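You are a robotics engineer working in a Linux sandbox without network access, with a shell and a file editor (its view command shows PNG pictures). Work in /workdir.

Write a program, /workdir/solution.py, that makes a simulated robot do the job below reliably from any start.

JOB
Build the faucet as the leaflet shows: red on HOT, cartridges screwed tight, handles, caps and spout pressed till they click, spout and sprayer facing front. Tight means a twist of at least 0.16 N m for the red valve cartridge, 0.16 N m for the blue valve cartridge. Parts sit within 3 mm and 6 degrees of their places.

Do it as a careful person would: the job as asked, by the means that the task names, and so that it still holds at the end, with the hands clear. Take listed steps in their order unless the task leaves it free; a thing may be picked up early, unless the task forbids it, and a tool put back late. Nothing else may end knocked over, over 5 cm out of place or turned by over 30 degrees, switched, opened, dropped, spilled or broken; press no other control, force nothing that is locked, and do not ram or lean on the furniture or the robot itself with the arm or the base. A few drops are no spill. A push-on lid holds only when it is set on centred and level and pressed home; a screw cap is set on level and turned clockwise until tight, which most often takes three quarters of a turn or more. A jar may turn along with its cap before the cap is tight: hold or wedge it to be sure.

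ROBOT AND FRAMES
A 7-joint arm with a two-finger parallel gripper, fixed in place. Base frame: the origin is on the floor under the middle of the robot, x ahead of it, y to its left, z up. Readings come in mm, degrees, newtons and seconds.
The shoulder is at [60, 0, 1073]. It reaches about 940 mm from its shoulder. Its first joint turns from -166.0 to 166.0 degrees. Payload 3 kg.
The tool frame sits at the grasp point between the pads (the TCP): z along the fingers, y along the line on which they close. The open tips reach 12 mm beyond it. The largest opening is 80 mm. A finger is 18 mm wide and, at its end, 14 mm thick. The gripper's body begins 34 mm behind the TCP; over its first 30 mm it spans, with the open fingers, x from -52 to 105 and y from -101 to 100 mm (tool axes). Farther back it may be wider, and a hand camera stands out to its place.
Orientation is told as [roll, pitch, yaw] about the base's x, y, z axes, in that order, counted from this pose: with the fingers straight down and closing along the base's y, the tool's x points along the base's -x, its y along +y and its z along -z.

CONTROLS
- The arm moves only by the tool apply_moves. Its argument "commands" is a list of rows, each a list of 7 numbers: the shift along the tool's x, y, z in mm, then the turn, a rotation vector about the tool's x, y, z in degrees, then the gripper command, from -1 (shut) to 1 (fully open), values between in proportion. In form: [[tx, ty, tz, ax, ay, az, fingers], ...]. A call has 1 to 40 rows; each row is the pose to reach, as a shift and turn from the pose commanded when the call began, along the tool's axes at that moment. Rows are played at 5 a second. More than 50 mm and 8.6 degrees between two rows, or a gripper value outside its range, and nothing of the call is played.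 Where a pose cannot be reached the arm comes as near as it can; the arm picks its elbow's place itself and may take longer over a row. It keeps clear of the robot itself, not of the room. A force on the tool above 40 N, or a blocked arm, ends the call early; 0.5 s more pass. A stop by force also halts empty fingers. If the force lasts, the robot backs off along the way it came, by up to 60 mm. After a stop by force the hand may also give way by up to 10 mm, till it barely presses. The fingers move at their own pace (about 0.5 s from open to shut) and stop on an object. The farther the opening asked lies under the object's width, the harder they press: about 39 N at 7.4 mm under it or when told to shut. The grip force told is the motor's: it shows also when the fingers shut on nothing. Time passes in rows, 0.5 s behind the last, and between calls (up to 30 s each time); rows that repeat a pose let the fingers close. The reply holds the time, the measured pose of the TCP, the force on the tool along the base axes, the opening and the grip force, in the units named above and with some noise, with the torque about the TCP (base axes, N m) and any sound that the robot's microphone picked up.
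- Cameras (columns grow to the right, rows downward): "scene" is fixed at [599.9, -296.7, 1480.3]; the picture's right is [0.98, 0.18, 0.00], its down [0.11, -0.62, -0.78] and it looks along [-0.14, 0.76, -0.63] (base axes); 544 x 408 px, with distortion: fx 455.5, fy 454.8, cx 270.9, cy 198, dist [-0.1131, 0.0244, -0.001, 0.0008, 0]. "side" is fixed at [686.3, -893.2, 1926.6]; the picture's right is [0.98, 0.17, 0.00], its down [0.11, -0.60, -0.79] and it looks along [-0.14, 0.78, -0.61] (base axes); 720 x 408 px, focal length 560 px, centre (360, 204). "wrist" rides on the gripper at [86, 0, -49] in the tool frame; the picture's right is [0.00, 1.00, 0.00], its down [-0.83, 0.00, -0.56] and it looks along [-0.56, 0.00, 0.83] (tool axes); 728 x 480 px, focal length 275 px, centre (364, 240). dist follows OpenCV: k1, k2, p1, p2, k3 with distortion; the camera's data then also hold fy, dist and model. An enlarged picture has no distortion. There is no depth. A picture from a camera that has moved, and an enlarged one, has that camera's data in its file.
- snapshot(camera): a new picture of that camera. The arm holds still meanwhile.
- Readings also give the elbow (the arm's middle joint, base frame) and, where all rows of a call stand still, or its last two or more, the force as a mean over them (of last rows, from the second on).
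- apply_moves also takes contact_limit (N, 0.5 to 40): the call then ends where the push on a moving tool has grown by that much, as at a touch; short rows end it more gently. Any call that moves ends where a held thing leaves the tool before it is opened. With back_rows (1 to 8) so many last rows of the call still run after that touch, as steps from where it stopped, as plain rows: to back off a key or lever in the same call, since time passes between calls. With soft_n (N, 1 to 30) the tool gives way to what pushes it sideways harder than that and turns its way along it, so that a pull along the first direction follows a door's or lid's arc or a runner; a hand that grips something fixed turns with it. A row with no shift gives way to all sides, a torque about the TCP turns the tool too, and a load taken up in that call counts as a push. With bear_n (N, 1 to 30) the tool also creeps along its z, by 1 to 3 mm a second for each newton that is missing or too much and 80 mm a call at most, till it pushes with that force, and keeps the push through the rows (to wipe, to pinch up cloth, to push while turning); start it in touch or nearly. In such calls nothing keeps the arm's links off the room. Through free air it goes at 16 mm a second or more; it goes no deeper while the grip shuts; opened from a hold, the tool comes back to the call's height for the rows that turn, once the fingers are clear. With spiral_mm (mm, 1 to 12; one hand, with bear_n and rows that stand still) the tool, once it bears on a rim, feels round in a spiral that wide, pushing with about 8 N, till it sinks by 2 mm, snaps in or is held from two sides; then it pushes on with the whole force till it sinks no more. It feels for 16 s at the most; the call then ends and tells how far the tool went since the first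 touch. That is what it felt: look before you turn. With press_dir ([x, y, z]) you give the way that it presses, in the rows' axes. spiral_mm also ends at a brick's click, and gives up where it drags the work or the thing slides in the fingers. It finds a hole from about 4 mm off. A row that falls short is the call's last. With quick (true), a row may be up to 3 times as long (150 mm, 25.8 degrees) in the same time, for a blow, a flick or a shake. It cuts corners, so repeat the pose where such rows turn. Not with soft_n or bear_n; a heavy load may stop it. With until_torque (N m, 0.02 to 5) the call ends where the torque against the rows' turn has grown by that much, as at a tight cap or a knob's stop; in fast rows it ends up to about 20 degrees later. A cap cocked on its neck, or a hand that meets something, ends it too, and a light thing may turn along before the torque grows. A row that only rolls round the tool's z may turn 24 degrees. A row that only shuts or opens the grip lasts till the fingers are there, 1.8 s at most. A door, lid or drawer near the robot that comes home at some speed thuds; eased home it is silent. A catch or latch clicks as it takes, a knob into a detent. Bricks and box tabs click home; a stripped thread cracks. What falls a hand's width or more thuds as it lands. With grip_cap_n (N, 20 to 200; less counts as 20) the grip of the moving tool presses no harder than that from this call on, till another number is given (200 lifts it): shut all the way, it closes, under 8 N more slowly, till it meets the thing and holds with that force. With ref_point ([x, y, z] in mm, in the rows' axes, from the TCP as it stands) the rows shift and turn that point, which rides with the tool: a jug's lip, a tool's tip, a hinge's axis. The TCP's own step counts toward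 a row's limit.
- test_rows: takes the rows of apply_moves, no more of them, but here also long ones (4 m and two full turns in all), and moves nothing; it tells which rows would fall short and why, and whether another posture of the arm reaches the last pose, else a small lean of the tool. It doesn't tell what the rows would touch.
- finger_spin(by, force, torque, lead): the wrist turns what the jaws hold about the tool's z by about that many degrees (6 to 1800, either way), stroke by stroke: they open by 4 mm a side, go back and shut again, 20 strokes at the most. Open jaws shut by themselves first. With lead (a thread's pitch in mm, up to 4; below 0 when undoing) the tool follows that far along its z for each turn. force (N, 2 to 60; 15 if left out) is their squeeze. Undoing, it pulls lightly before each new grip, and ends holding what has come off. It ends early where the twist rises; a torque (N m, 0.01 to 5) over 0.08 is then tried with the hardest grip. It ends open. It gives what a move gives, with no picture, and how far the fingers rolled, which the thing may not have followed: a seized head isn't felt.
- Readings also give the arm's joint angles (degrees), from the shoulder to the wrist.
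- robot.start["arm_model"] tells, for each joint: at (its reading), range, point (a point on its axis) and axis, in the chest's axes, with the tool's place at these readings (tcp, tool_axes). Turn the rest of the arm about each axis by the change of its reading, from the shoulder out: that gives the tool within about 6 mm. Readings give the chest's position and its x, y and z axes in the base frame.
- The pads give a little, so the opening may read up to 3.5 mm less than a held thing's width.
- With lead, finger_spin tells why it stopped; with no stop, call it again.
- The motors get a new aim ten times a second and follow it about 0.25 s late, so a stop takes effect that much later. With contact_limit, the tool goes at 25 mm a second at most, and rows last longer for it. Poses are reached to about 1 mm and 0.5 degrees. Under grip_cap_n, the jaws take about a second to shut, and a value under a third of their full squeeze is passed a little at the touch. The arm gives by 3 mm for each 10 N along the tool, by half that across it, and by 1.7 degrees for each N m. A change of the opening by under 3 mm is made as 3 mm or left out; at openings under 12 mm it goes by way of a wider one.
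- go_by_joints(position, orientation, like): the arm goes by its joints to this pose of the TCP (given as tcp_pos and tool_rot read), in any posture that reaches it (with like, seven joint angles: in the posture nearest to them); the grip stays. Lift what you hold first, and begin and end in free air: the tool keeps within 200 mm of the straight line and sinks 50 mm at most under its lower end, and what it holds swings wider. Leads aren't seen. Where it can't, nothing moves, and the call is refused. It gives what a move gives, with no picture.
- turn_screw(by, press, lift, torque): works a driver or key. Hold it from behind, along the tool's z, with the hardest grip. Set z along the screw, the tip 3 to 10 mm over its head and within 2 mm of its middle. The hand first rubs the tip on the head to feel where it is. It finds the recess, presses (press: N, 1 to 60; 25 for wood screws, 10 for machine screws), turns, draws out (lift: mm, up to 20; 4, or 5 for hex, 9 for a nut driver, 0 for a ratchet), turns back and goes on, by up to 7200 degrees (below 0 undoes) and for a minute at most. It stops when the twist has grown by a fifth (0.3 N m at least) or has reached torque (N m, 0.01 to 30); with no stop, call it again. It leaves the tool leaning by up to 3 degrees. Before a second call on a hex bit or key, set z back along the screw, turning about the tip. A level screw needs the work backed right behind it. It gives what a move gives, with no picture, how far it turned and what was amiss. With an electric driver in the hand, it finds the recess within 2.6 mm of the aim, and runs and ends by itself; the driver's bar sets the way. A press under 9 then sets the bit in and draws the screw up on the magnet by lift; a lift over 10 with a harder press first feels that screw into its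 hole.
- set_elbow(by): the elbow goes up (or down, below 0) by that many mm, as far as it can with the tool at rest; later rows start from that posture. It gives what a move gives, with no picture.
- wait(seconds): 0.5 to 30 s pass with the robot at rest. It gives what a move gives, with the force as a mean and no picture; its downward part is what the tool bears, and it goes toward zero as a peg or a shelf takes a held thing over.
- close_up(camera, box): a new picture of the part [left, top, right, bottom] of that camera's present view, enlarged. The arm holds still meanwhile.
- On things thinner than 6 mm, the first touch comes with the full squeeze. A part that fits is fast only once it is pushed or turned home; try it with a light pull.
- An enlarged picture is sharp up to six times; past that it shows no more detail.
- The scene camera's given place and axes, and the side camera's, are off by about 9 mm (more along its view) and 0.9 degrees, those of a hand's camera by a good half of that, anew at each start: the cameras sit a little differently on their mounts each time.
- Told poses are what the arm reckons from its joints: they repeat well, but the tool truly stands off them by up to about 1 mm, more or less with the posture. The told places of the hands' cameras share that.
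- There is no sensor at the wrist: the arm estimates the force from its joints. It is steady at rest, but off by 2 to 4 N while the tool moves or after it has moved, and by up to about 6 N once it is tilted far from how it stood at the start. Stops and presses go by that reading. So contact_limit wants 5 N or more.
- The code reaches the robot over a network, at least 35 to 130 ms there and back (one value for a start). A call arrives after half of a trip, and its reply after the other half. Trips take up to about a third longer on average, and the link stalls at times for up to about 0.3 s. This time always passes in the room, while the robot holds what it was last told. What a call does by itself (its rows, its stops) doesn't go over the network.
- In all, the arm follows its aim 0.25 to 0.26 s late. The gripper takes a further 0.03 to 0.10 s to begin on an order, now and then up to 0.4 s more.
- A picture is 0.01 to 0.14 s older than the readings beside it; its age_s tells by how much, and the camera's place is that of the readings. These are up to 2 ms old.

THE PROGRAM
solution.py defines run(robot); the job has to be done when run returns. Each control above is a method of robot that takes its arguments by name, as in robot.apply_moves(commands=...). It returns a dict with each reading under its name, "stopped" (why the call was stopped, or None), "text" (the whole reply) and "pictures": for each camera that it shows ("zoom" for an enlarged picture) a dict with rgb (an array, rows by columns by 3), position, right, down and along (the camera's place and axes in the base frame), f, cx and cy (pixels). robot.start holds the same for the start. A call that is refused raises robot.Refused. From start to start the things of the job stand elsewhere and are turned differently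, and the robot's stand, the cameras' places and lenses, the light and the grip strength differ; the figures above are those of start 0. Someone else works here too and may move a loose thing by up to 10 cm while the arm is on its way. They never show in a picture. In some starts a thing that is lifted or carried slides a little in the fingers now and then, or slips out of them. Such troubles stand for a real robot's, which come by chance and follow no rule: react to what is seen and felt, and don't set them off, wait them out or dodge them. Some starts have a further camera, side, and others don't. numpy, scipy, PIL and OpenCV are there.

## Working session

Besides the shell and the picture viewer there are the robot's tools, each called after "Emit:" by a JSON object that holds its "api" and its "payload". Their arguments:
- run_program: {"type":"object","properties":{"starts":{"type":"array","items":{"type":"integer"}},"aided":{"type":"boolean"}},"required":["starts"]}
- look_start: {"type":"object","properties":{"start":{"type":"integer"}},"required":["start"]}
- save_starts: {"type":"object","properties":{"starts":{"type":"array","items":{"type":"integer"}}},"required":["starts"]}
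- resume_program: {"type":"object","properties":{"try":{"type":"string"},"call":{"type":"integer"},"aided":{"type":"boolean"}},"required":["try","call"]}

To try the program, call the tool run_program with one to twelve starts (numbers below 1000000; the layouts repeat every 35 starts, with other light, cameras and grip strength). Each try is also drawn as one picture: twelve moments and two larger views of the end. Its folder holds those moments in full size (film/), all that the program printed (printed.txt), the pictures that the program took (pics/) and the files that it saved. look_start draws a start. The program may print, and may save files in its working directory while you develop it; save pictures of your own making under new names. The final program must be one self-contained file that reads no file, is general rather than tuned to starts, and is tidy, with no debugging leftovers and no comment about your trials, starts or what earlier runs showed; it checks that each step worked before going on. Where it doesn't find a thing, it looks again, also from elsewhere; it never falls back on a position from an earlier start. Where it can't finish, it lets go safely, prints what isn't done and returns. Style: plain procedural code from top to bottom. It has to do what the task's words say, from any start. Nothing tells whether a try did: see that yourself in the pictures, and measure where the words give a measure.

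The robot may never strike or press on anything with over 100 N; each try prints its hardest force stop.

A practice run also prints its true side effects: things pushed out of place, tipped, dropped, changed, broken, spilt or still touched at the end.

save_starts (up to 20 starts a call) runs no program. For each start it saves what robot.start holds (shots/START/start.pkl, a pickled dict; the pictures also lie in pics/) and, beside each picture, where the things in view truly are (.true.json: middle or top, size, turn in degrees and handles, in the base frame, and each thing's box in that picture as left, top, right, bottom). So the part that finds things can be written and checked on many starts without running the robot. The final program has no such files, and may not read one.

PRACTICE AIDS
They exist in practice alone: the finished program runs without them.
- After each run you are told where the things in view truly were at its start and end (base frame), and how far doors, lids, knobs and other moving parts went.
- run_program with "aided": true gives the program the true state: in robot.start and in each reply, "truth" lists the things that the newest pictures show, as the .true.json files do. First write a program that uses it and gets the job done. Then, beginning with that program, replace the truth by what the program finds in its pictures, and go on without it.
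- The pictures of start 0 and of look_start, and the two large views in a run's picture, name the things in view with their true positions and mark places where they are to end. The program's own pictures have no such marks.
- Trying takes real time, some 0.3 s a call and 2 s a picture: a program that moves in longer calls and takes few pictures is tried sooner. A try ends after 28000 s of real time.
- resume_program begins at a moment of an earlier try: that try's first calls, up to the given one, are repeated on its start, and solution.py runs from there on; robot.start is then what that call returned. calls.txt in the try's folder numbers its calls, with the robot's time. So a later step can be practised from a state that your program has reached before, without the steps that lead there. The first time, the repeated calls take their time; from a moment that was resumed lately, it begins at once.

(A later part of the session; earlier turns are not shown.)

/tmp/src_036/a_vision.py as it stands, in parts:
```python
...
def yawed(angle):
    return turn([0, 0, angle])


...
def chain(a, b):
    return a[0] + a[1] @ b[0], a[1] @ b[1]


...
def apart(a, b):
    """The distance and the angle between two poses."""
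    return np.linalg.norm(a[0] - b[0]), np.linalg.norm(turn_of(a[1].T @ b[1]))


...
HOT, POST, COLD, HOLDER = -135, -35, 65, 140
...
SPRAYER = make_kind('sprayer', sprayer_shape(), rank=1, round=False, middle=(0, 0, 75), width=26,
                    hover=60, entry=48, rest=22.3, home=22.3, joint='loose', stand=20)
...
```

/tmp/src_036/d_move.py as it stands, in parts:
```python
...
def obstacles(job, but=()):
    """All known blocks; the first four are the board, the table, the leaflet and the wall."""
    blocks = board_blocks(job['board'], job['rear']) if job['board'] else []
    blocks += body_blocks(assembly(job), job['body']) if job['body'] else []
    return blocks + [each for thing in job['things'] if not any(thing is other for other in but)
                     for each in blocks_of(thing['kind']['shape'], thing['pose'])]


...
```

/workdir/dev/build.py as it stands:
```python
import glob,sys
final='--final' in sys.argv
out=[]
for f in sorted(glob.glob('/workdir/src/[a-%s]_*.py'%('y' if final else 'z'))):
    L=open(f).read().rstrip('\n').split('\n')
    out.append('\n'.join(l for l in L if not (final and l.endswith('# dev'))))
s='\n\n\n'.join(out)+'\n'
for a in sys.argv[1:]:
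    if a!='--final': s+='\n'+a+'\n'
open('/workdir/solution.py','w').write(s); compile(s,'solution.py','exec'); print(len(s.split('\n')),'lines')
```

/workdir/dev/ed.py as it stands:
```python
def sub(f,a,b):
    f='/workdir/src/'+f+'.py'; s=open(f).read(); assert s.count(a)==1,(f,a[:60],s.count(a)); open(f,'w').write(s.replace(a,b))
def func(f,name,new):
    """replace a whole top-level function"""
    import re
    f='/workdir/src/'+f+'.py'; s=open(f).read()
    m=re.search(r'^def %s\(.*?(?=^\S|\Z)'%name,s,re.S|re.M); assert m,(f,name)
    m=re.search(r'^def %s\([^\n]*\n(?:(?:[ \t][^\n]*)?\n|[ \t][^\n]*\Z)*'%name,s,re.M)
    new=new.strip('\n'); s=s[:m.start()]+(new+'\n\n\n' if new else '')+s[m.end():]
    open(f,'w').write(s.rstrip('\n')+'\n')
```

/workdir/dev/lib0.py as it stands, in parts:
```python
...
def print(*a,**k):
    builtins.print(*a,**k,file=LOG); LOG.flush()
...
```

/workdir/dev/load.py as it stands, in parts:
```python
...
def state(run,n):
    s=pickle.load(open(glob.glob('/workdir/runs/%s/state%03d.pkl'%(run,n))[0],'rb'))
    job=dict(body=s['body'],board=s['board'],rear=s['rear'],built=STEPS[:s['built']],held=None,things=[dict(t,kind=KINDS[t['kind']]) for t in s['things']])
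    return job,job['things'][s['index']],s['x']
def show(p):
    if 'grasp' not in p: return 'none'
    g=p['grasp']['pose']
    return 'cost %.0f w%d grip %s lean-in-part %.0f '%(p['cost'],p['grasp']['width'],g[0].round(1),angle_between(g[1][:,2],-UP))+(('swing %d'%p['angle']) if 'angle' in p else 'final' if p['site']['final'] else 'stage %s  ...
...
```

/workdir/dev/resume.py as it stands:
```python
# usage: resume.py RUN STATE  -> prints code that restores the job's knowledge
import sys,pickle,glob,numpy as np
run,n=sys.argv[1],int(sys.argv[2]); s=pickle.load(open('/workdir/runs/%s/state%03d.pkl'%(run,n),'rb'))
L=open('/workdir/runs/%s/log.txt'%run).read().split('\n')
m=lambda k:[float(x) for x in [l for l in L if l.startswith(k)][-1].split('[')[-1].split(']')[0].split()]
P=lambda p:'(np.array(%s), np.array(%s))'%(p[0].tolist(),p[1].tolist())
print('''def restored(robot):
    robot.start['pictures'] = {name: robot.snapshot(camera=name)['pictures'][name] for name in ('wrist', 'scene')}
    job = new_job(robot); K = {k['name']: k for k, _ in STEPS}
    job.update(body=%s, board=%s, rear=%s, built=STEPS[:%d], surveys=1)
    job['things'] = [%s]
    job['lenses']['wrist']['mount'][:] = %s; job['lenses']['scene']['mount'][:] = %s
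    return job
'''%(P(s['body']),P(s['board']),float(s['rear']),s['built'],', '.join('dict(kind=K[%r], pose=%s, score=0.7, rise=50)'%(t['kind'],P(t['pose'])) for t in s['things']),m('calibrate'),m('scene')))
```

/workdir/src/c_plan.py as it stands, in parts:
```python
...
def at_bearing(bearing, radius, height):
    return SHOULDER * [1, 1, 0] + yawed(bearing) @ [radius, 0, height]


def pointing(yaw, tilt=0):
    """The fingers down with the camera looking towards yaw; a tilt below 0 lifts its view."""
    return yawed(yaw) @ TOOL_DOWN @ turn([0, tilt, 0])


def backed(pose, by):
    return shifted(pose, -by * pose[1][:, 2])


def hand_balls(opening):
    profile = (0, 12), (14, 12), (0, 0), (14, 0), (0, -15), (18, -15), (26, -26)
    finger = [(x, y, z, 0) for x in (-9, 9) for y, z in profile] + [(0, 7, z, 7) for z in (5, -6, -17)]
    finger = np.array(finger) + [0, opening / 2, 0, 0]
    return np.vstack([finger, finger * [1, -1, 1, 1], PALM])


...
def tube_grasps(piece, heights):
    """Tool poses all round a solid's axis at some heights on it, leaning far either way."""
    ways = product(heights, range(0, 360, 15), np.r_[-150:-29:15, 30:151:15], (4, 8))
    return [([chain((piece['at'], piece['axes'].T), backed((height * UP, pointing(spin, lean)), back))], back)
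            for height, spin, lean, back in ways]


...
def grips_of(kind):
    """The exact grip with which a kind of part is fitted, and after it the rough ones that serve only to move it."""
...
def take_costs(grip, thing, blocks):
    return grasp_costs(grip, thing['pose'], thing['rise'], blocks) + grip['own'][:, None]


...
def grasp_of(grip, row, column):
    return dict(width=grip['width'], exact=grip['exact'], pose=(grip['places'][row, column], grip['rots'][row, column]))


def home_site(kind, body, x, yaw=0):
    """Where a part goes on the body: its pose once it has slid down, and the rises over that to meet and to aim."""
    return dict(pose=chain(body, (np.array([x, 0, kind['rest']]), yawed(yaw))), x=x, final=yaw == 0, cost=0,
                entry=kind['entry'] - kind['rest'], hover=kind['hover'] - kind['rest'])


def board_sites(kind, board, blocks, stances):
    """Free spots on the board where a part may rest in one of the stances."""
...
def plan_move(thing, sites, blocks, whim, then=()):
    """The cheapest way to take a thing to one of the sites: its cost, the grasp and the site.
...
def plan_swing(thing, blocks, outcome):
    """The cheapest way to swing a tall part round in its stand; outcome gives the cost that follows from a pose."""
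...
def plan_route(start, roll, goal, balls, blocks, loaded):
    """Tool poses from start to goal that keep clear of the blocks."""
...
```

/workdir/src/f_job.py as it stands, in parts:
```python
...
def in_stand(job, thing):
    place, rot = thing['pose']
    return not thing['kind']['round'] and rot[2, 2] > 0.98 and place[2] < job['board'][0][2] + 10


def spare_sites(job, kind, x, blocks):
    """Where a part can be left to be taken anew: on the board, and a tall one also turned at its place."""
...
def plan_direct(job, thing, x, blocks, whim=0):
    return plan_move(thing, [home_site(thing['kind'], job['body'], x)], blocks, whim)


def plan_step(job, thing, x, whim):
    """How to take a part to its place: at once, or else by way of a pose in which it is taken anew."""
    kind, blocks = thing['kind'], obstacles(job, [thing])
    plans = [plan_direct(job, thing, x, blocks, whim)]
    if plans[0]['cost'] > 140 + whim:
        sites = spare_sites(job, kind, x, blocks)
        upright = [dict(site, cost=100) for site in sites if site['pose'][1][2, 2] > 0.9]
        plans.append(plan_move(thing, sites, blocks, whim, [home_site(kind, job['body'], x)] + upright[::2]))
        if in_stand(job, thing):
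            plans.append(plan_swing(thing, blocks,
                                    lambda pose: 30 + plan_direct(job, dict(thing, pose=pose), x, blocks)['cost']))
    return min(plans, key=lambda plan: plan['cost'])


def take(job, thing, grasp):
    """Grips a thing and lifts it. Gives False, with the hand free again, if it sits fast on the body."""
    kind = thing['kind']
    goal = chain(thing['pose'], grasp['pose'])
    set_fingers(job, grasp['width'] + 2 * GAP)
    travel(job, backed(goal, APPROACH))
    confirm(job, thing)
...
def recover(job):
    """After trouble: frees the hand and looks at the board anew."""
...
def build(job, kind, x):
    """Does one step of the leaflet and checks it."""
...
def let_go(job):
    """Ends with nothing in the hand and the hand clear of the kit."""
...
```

```bash
cd /workdir && python3 - <<'EOF'
import sys; sys.path.insert(0,'dev')
from ed import *
sub('c_plan',"ways = product(heights, range(0, 360, 15), np.r_[-150:-29:15, 30:151:15], (4, 8))","ways = product(heights, np.arange(0, 360, 7.5), np.r_[-150:-29:7.5, 30:151:7.5], (4, 8))")
func('f_job','plan_step','''def plan_step(job, thing, x, whim):
    """How to take a part to its place: at once, or else by way of a pose in which it is taken anew."""
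    kind, rot, blocks = thing['kind'], thing['pose'][1], obstacles(job, [thing])
    plans = [plan_direct(job, thing, x, blocks, whim)]
    if plans[0]['cost'] > 140 + whim:
        sites = spare_sites(job, kind, x, blocks)
        upright = [dict(site, cost=100) for site in sites if site['pose'][1][2, 2] > 0.9]
        then = [home_site(kind, job['body'], x)] + upright[::2]
        plans.append(plan_move(thing, sites, blocks, whim, then))
        if in_stand(job, thing):
            plans.append(plan_swing(thing, blocks,
                                    lambda pose: 30 + plan_direct(job, dict(thing, pose=pose), x, blocks)['cost']))
        elif min(plan['cost'] for plan in plans) > 500 and rot[2, 2] < 0.9:
            # A part that lies in a tight spot is lifted only a little, and may be left in the open just as it hangs.
            thing['rise'] = 15
            hanging = [(yawed(yaw) @ rot, -(kind['skin'] @ rot[2]).min()) for yaw in range(0, 360, 30)]
            sites += [dict(site, cost=100) for site in board_sites(kind, job['board'], blocks, hanging)]
            plans.append(plan_move(thing, sites, blocks, whim, then))
    return min(plans, key=lambda plan: plan['cost'])
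''')
EOF
cat > /tmp/t.py <<'EOF'
import sys,time; sys.path.insert(0,'dev')
from load import *
for run in ('039_start61','039_start62'):
    n=int(sorted(glob.glob('runs/%s/state*.pkl'%run))[-1][-7:-4]); job,thing,x=state(run,n); t=time.time(); print(run,n,show(plan_step(job,thing,x,0)),thing['rise'],time.time()-t)
EOF
python3 /tmp/t.py; for r in 61 62; do grep -A4 "injected drop" runs/039_start$r/log.txt | cut -c1-110; done; ls runs/039_start6[12]/state* | tail -40 | tr '\n' ' '
```

```text
039_start61 107 cost 427 w26 grip [ 4.3 -0.  67.5] lean-in-part 60 stage [534. 349. 767.] axis [ 0.21 -0.98  0.  ] 15 41.9252610206604
039_start62 107 cost 216 w26 grip [ 0.2  0.8 80.5] lean-in-part 60 stage [597.  24. 773.] axis [-0. -0.  1.] 15 46.115108013153076
TROUBLE injected drop sprayer [695. 352. 908.]
      . apply 2  t 772.0 [695.7, 351.5, 1004.1] F [-1.1, -0.8, 1.3] w 32.2 j [ 40  37 -16  76  10  68 -30] [  
      . apply 4  t 773.5 [695.7, 351.5, 1004.0] F [-0.9, -0.9, 1.3] w 32.2 j [ 40  37 -16  76  10  68 -30] [  
TROUBLE injected: sprayer
      . apply 2  t 774.8 [695.7, 351.5, 1004.0] F [-1.1, -0.8, 1.4] w 44.3 j [ 40  37 -16  76  10  68 -30] [  
TROUBLE injected drop sprayer [ 609. -122. 1036.]
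      . apply 2  t 738.1 [605.8, -122.6, 1133.5] F [0.1, -1.3, 2.2] w 32.3 j [ -23   -1   10  110    1   70 -1
      . apply 4  t 739.5 [605.8, -122.6, 1133.4] F [0.0, -1.3, 2.2] w 32.3 j [ -23   -1   10  110    1   70 -1
TROUBLE injected: sprayer
      . apply 2  t 740.7 [605.9, -122.6, 1133.4] F [0.0, -1.3, 2.3] w 44.4 j [ -23   -1   10  110    1   70 -1
runs/039_start61/state039.pkl runs/039_start61/state048.pkl runs/039_start61/state057.pkl runs/039_start61/state066.pkl runs/039_start61/state075.pkl runs/039_start61/state084.pkl runs/039_start61/state093.pkl runs/039_start61/state097.pkl runs/039_start61/state098.pkl runs/039_start61/state099.pkl runs/039_start61/state100.pkl runs/039_start61/state101.pkl runs/039_start61/state102.pkl runs/039_start61/state103.pkl runs/039_start61/state104.pkl runs/039_start61/state105.pkl runs/039_start61/state106.pkl runs/039_start61/state107.pkl runs/039_start62/state001.pkl runs/039_start62/state011.pkl runs/039_start62/state021.pkl runs/039_start62/state030.pkl runs/039_start62/state039.pkl runs/039_start62/state048.pkl runs/039_start62/state057.pkl runs/039_start62/state066.pkl runs/039_start62/state075.pkl runs/039_start62/state084.pkl runs/039_start62/state093.pkl runs/039_start62/state097.pkl runs/039_start62/state098.pkl runs/039_start62/state099.pkl runs/039_start62/state100.pkl runs/039_start62/state101.pkl runs/039_start62/state102.pkl runs/039_start62/state103.pkl runs/039_start62/state104.pkl runs/039_start62/state105.pkl runs/039_start62/state106.pkl runs/039_start62/state107.pkl 
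```

```bash
cd /workdir && grep " 774.8 s" runs/039_start61/calls.txt; grep " 740.7 s" runs/039_start62/calls.txt
{ python3 dev/resume.py 039_start61 107 | sed 's/def restored/def restored61/'; python3 dev/resume.py 039_start62 107 | sed 's/def restored/def restored62/'; cat <<'EOF'
def run(robot):
    job = (restored61 if robot.start['tcp_pos'][1] > 0 else restored62)(robot)
    try:
        recover(job)
        build(job, SPRAYER, HOLDER)
    except (Trouble, Lost) as why:
        print(why)
    let_go(job)
EOF
} > /tmp/h.py; python3 dev/build.py "$(cat /tmp/h.py)"
```

```text
369 774.8 s apply_moves
362 740.7 s apply_moves
1905 lines
```

Emit:
{"api": "resume_program", "payload": {"try": "039_start61", "call": 369}}

```text
start 61: the program ran to its end; ended at 986 s after 99 calls; force stops 0; side effects: none; picture: runs/040_start61/film.png
truly, at the start (base frame, mm): faucet body middle [390.0, 517.0, 792.0], turned 70.0 degrees; valve cover middle [249.0, 660.0, 770.0], turned -90.0 degrees; valve cover middle [426.0, 250.0, 770.0], turned -171.0 degrees; spout collar middle [91.0, 604.0, 761.0], turned -133.0 degrees; side sprayer middle [707.0, 325.0, 808.0], turned -44.0 degrees; red valve cartridge middle [285.0, 723.0, 778.0], turned -44.0 degrees; red ringed handle middle [180.0, 595.0, 771.0], turned -44.0 degrees; red index cap middle [223.0, 572.0, 759.0], turned 77.0 degrees; blue valve cartridge middle [631.0, 359.0, 767.0], turned -67.0 degrees; blue ringed handle middle [501.0, 279.0, 771.0], turned -44.0 degrees; blue index cap middle [450.0, 331.0, 759.0], turned -122.0 degrees; gooseneck spout middle [191.0, 785.0, 860.0], turned -45.0 degrees; gray kit board middle [400.0, 498.0, 763.0], turned -44.0 degrees
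truly, at the end (base frame, mm): faucet body middle [390.0, 518.0, 792.0], turned 70.0 degrees; valve cover middle [412.0, 578.0, 806.0], turned -120.0 degrees; valve cover middle [344.0, 390.0, 806.0], turned -151.0 degrees; spout collar middle [377.0, 485.0, 797.0], turned 144.0 degrees; side sprayer middle [446.0, 646.0, 830.0], turned 70.0 degrees; red valve cartridge middle [343.0, 391.0, 815.0], turned -110.0 degrees; red ringed handle middle [343.0, 391.0, 844.0], turned -99.0 degrees; red index cap middle [343.0, 391.0, 863.0], turned 57.0 degrees; blue valve cartridge middle [412.0, 579.0, 815.0], turned -31.0 degrees; blue ringed handle middle [412.0, 579.0, 844.0], turned -19.0 degrees; blue index cap middle [412.0, 579.0, 863.0], turned -72.0 degrees; gooseneck spout middle [431.0, 465.0, 916.0], turned 70.0 degrees; gray kit board middle [400.0, 498.0, 763.0], turned -44.0 degrees
```

Emit:
{"api": "resume_program", "payload": {"try": "039_start62", "call": 362}}

```text
start 62: the program ran to its end; ended at 1601 s after 271 calls; force stops 0; side effects: none; picture: runs/041_start62/film.png
truly, at the start (base frame, mm): faucet body middle [594.0, -116.0, 792.0], turned 88.0 degrees; valve cover middle [457.0, 190.0, 770.0], turned -11.0 degrees; valve cover middle [601.0, -462.0, 770.0], turned -80.0 degrees; spout collar middle [428.0, -104.0, 761.0], turned 106.0 degrees; side sprayer middle [667.0, -457.0, 808.0], turned -92.0 degrees; red valve cartridge middle [675.0, 123.0, 778.0], turned -92.0 degrees; red ringed handle middle [510.0, 114.0, 771.0], turned -92.0 degrees; red index cap middle [512.0, 32.0, 759.0], turned -95.0 degrees; blue valve cartridge middle [658.0, -357.0, 778.0], turned -92.0 degrees; blue ringed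 handle middle [494.0, -336.0, 771.0], turned -92.0 degrees; blue index cap middle [501.0, -260.0, 759.0], turned 137.0 degrees; gooseneck spout middle [659.0, 234.0, 860.0], turned -92.0 degrees; gray kit board middle [587.0, -114.0, 763.0], turned -92.0 degrees; faucet leaflet middle [924.0, 17.0, 873.0], turned -77.0 degrees
truly, at the end (base frame, mm): faucet body middle [593.0, -116.0, 792.0], turned 88.0 degrees; valve cover middle [594.0, -51.0, 806.0], turned -21.0 degrees; valve cover middle [589.0, -252.0, 806.0], turned -24.0 degrees; spout collar middle [592.0, -150.0, 797.0], turned 86.0 degrees; side sprayer middle [681.0, -105.0, 776.0], turned 87.0 degrees; red valve cartridge middle [589.0, -251.0, 815.0], turned 175.0 degrees; red ringed handle middle [589.0, -251.0, 844.0], turned -116.0 degrees; red index cap middle [589.0, -251.0, 863.0], turned -108.0 degrees; blue valve cartridge middle [595.0, -51.0, 815.0], turned -1.0 degrees; blue ringed handle middle [595.0, -51.0, 845.0], turned -88.0 degrees; blue index cap middle [595.0, -51.0, 863.0], turned 131.0 degrees; gooseneck spout middle [649.0, -153.0, 916.0], turned 88.0 degrees; gray kit board middle [587.0, -114.0, 763.0], turned -92.0 degrees
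there is no clear way for the hand
```

```bash
cd /workdir && for d in runs/04[01]_*; do echo "## $d"; grep "TROUBLE\|PLAN\|thing sprayer\|inspect\|seated\|placing" $d/log.txt | cut -c1-130 | head -30; done
```

```text
## runs/040_start61
  thing sprayer [543. 419. 766.] tilt 92 0.70
   v001_inspect.jpg sprayer score 0.78 foot [468.7 425.7 768.3] tilt 91.4 [ 1.   -0.09 -0.02]
   PLAN sprayer cost 428 grip [ 4.3 -0.  67.5] w26 lean 31 stage [534. 349. 767.] [ 78. -63.  78.]
   placing cost 32.0 lean 31
   v005_inspect.jpg sprayer score 0.82 foot [533.8 348.8 768.5] tilt 91.7 [ 0.22 -0.98 -0.03]
   PLAN sprayer cost 127 grip [ 4.6  0.  66.9] w26 lean 24 stage [438. 650. 775.] [ -0.  -0. 160.]
   placing cost 48.0 lean 70
   v013_inspect.jpg sprayer score 0.63 foot [438.3 650.4 775.3] tilt 0.5 [-0.01 -0.    1.  ]
   PLAN sprayer cost 2 grip [ 0.  0. 98.] w26 lean 0 final
   placing cost 2.0 lean 1
   v021_seated.jpg sprayer score 0.72 foot [437.5 650.3 776.1] tilt 0.6 [-0.1  0.1  1.1] [-0.5 -0.1 -0. ]
## runs/041_start62
  thing sprayer [ 701. -106.  782.] tilt 91 0.70
   v001_inspect.jpg sprayer score 0.79 foot [ 625.9 -102.5  784.4] tilt 91.5 [ 1.   -0.04 -0.03]
   PLAN sprayer cost 217 grip [ 0.2  0.8 80.5] w26 lean 33 stage [597.  24. 773.] [  0.   0. -62.]
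TROUBLE there is no clear way for the hand
  thing sprayer [ 701. -106.  783.] tilt 91 0.70
   v002_inspect.jpg sprayer score 0.82 foot [ 625.6 -102.7  784.3] tilt 91.4 [ 1.   -0.04 -0.02]
   PLAN sprayer cost 227 grip [ 0.2  0.8 80.5] w26 lean 33 stage [597.  24. 773.] [  0.   0. -62.]
TROUBLE there is no clear way for the hand
  thing sprayer [ 700. -106.  782.] tilt 91 0.70
   v003_inspect.jpg sprayer score 0.68 foot [ 626.3 -103.   784.2] tilt 91.4 [ 1.   -0.04 -0.02]
   PLAN sprayer cost 238 grip [ 0.2  0.8 80.5] w26 lean 33 stage [597.  24. 773.] [  0.   0. -62.]
TROUBLE there is no clear way for the hand
  thing sprayer [ 701. -106.  782.] tilt 91 0.70
   v004_inspect.jpg sprayer score 0.81 foot [ 625.9 -102.7  784.3] tilt 91.5 [ 1.   -0.04 -0.03]
   PLAN sprayer cost 242 grip [ 0.2  0.8 80.5] w26 lean 33 stage [597.  24. 773.] [  0.   0. -62.]
TROUBLE there is no clear way for the hand
  thing sprayer [ 701. -106.  782.] tilt 91 0.70
   v005_inspect.jpg sprayer score 0.79 foot [ 625.7 -102.8  784.3] tilt 91.4 [ 1.   -0.04 -0.03]
   PLAN sprayer cost 265 grip [ 1.1  4.2 82.5] w26 lean 33 stage [597.  24. 773.] [  0.   0. -62.]
TROUBLE there is no clear way for the hand
  thing sprayer [ 701. -106.  782.] tilt 91 0.70
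   v006_inspect.jpg sprayer score 0.81 foot [ 625.8 -102.7  784.5] tilt 91.4 [ 1.   -0.04 -0.03]
   PLAN sprayer cost 251 grip [ 0.2  0.8 80.5] w26 lean 33 stage [597.  24. 773.] [  0.   0. -62.]
TROUBLE there is no clear way for the hand
  thing sprayer [ 701. -106.  783.] tilt 91 0.70
   v007_inspect.jpg sprayer score 0.74 foot [ 625.8 -102.6  784.4] tilt 91.4 [ 1.   -0.04 -0.02]
   PLAN sprayer cost 246 grip [ 1.1  4.2 82.5] w26 lean 33 stage [597.  24. 773.] [  0.   0. -62.]
TROUBLE there is no clear way for the hand
  thing sprayer [ 701. -106.  783.] tilt 91 0.70
   v008_inspect.jpg sprayer score 0.78 foot [ 625.7 -102.9  784.1] tilt 91.4 [ 1.   -0.04 -0.02]
```

```bash
cd /workdir && cat > /tmp/t.py <<'EOF'
import sys,time; sys.path.insert(0,'dev')
from load import *
run='041_start62'; job,thing,x=state(run,1); thing['rise']=15
blocks=obstacles(job,[thing]); allb=obstacles(job); out=[]
for g in grips_of(SPRAYER):
    c=take_costs(g,thing,blocks)[:,0]
    out+=[(c[i],grasp_of(g,i,0)) for i in np.flatnonzero(np.isfinite(c))]
print(len(out)); start=(at_bearing(-10,500,1120),pointing(-10)); seen=[]
for c,gr in sorted(out,key=lambda o:o[0]):
    goal=chain(thing['pose'],gr['pose'])
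    if any(apart(goal,s)[1]<10 and apart(goal,s)[0]<20 for s in seen): continue
    seen.append(goal); t=time.time()
    try: r=len(plan_route(start,0,backed(goal,45),hand_balls(gr['width']+12),allb,False))
    except Trouble: r=None
    print('%.0f'%c,gr['pose'][0].round(),'z',(job['body'][1].T@goal[1][:,2]).round(1),'x',(job['body'][1].T@goal[1][:,0]).round(1),r,'%.0fs'%(time.time()-t),flush=True)
    if len(seen)>14: break
EOF
python3 /tmp/t.py
```

```text
20
137 [ 0.  1. 80.] z [-0.1  0.5 -0.8] x [0.1 0.9 0.5] None 2s
164 [ 0.  4. 96.] z [-0.   0.4 -0.9] x [0.  0.9 0.4] None 2s
349 [ 1.  3. 83.] z [-0.3  0.4 -0.9] x [0.1 0.9 0.4] 17 2s
```

```bash
cd /workdir && python3 dev/build.py --final && wc -l solution.py && awk 'length>120' solution.py | wc -l && grep -n "log(\|restored\|pickle\|open(" solution.py | head; python3 -m pyflakes solution.py 2>/dev/null | head; diff /tmp/solution_final_036.py solution.py
```

```text
1809 lines
1808 solution.py
0
243:    red, green, blue = np.log(rgb + 16).transpose(2, 0, 1)
764a765,771
> def tube_grasps(piece, heights):
>     """Tool poses all round a solid's axis at some heights on it, leaning far either way."""
>     ways = product(heights, np.arange(0, 360, 7.5), np.r_[-150:-29:7.5, 30:151:7.5], (4, 8))
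>     return [([chain((piece['at'], piece['axes'].T), backed((height * UP, pointing(spin, lean)), back))], back)
>             for height, spin, lean, back in ways]
> 
> 
788a796,802
> def sprayer_grips():
>     shaft, head = SPRAYER['shape']
>     rough = [(26, shaft, range(42, 95, 13)), (21, shaft, (4, 15)), (27, head, (24, 28))]
>     return ([make_grip(SPRAYER, SPRAYER['width'], sprayer_grasps(), True)]
>             + [make_grip(SPRAYER, width, tube_grasps(piece, heights), False) for width, piece, heights in rough])
> 
> 
791,792c805,806
<     if 'grips' not in kind and kind['round']:
<         kind['grips'] = round_grips(kind)
---
>     if 'grips' not in kind and kind is SPOUT:
>         kind['grips'] = [make_grip(kind, kind['width'], spout_grasps(), True)]
794c808
<         kind['grips'] = [make_grip(kind, kind['width'], spout_grasps() if kind is SPOUT else sprayer_grasps(), True)]
---
>         kind['grips'] = round_grips(kind) if kind['round'] else sprayer_grips()
1467c1481
<     kind, blocks = thing['kind'], obstacles(job, [thing])
---
>     kind, rot, blocks = thing['kind'], thing['pose'][1], obstacles(job, [thing])
1472c1486,1487
<         plans.append(plan_move(thing, sites, blocks, whim, [home_site(kind, job['body'], x)] + upright[::2]))
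---
>         then = [home_site(kind, job['body'], x)] + upright[::2]
>         plans.append(plan_move(thing, sites, blocks, whim, then))
1475a1491,1496
>         elif min(plan['cost'] for plan in plans) > 500 and rot[2, 2] < 0.9:
>             # A part that lies in a tight spot is lifted only a little, and may be left in the open just as it hangs.
>             thing['rise'] = 15
>             hanging = [(yawed(yaw) @ rot, -(kind['skin'] @ rot[2]).min()) for yaw in range(0, 360, 30)]
>             sites += [dict(site, cost=100) for site in board_sites(kind, job['board'], blocks, hanging)]
>             plans.append(plan_move(thing, sites, blocks, whim, then))
```

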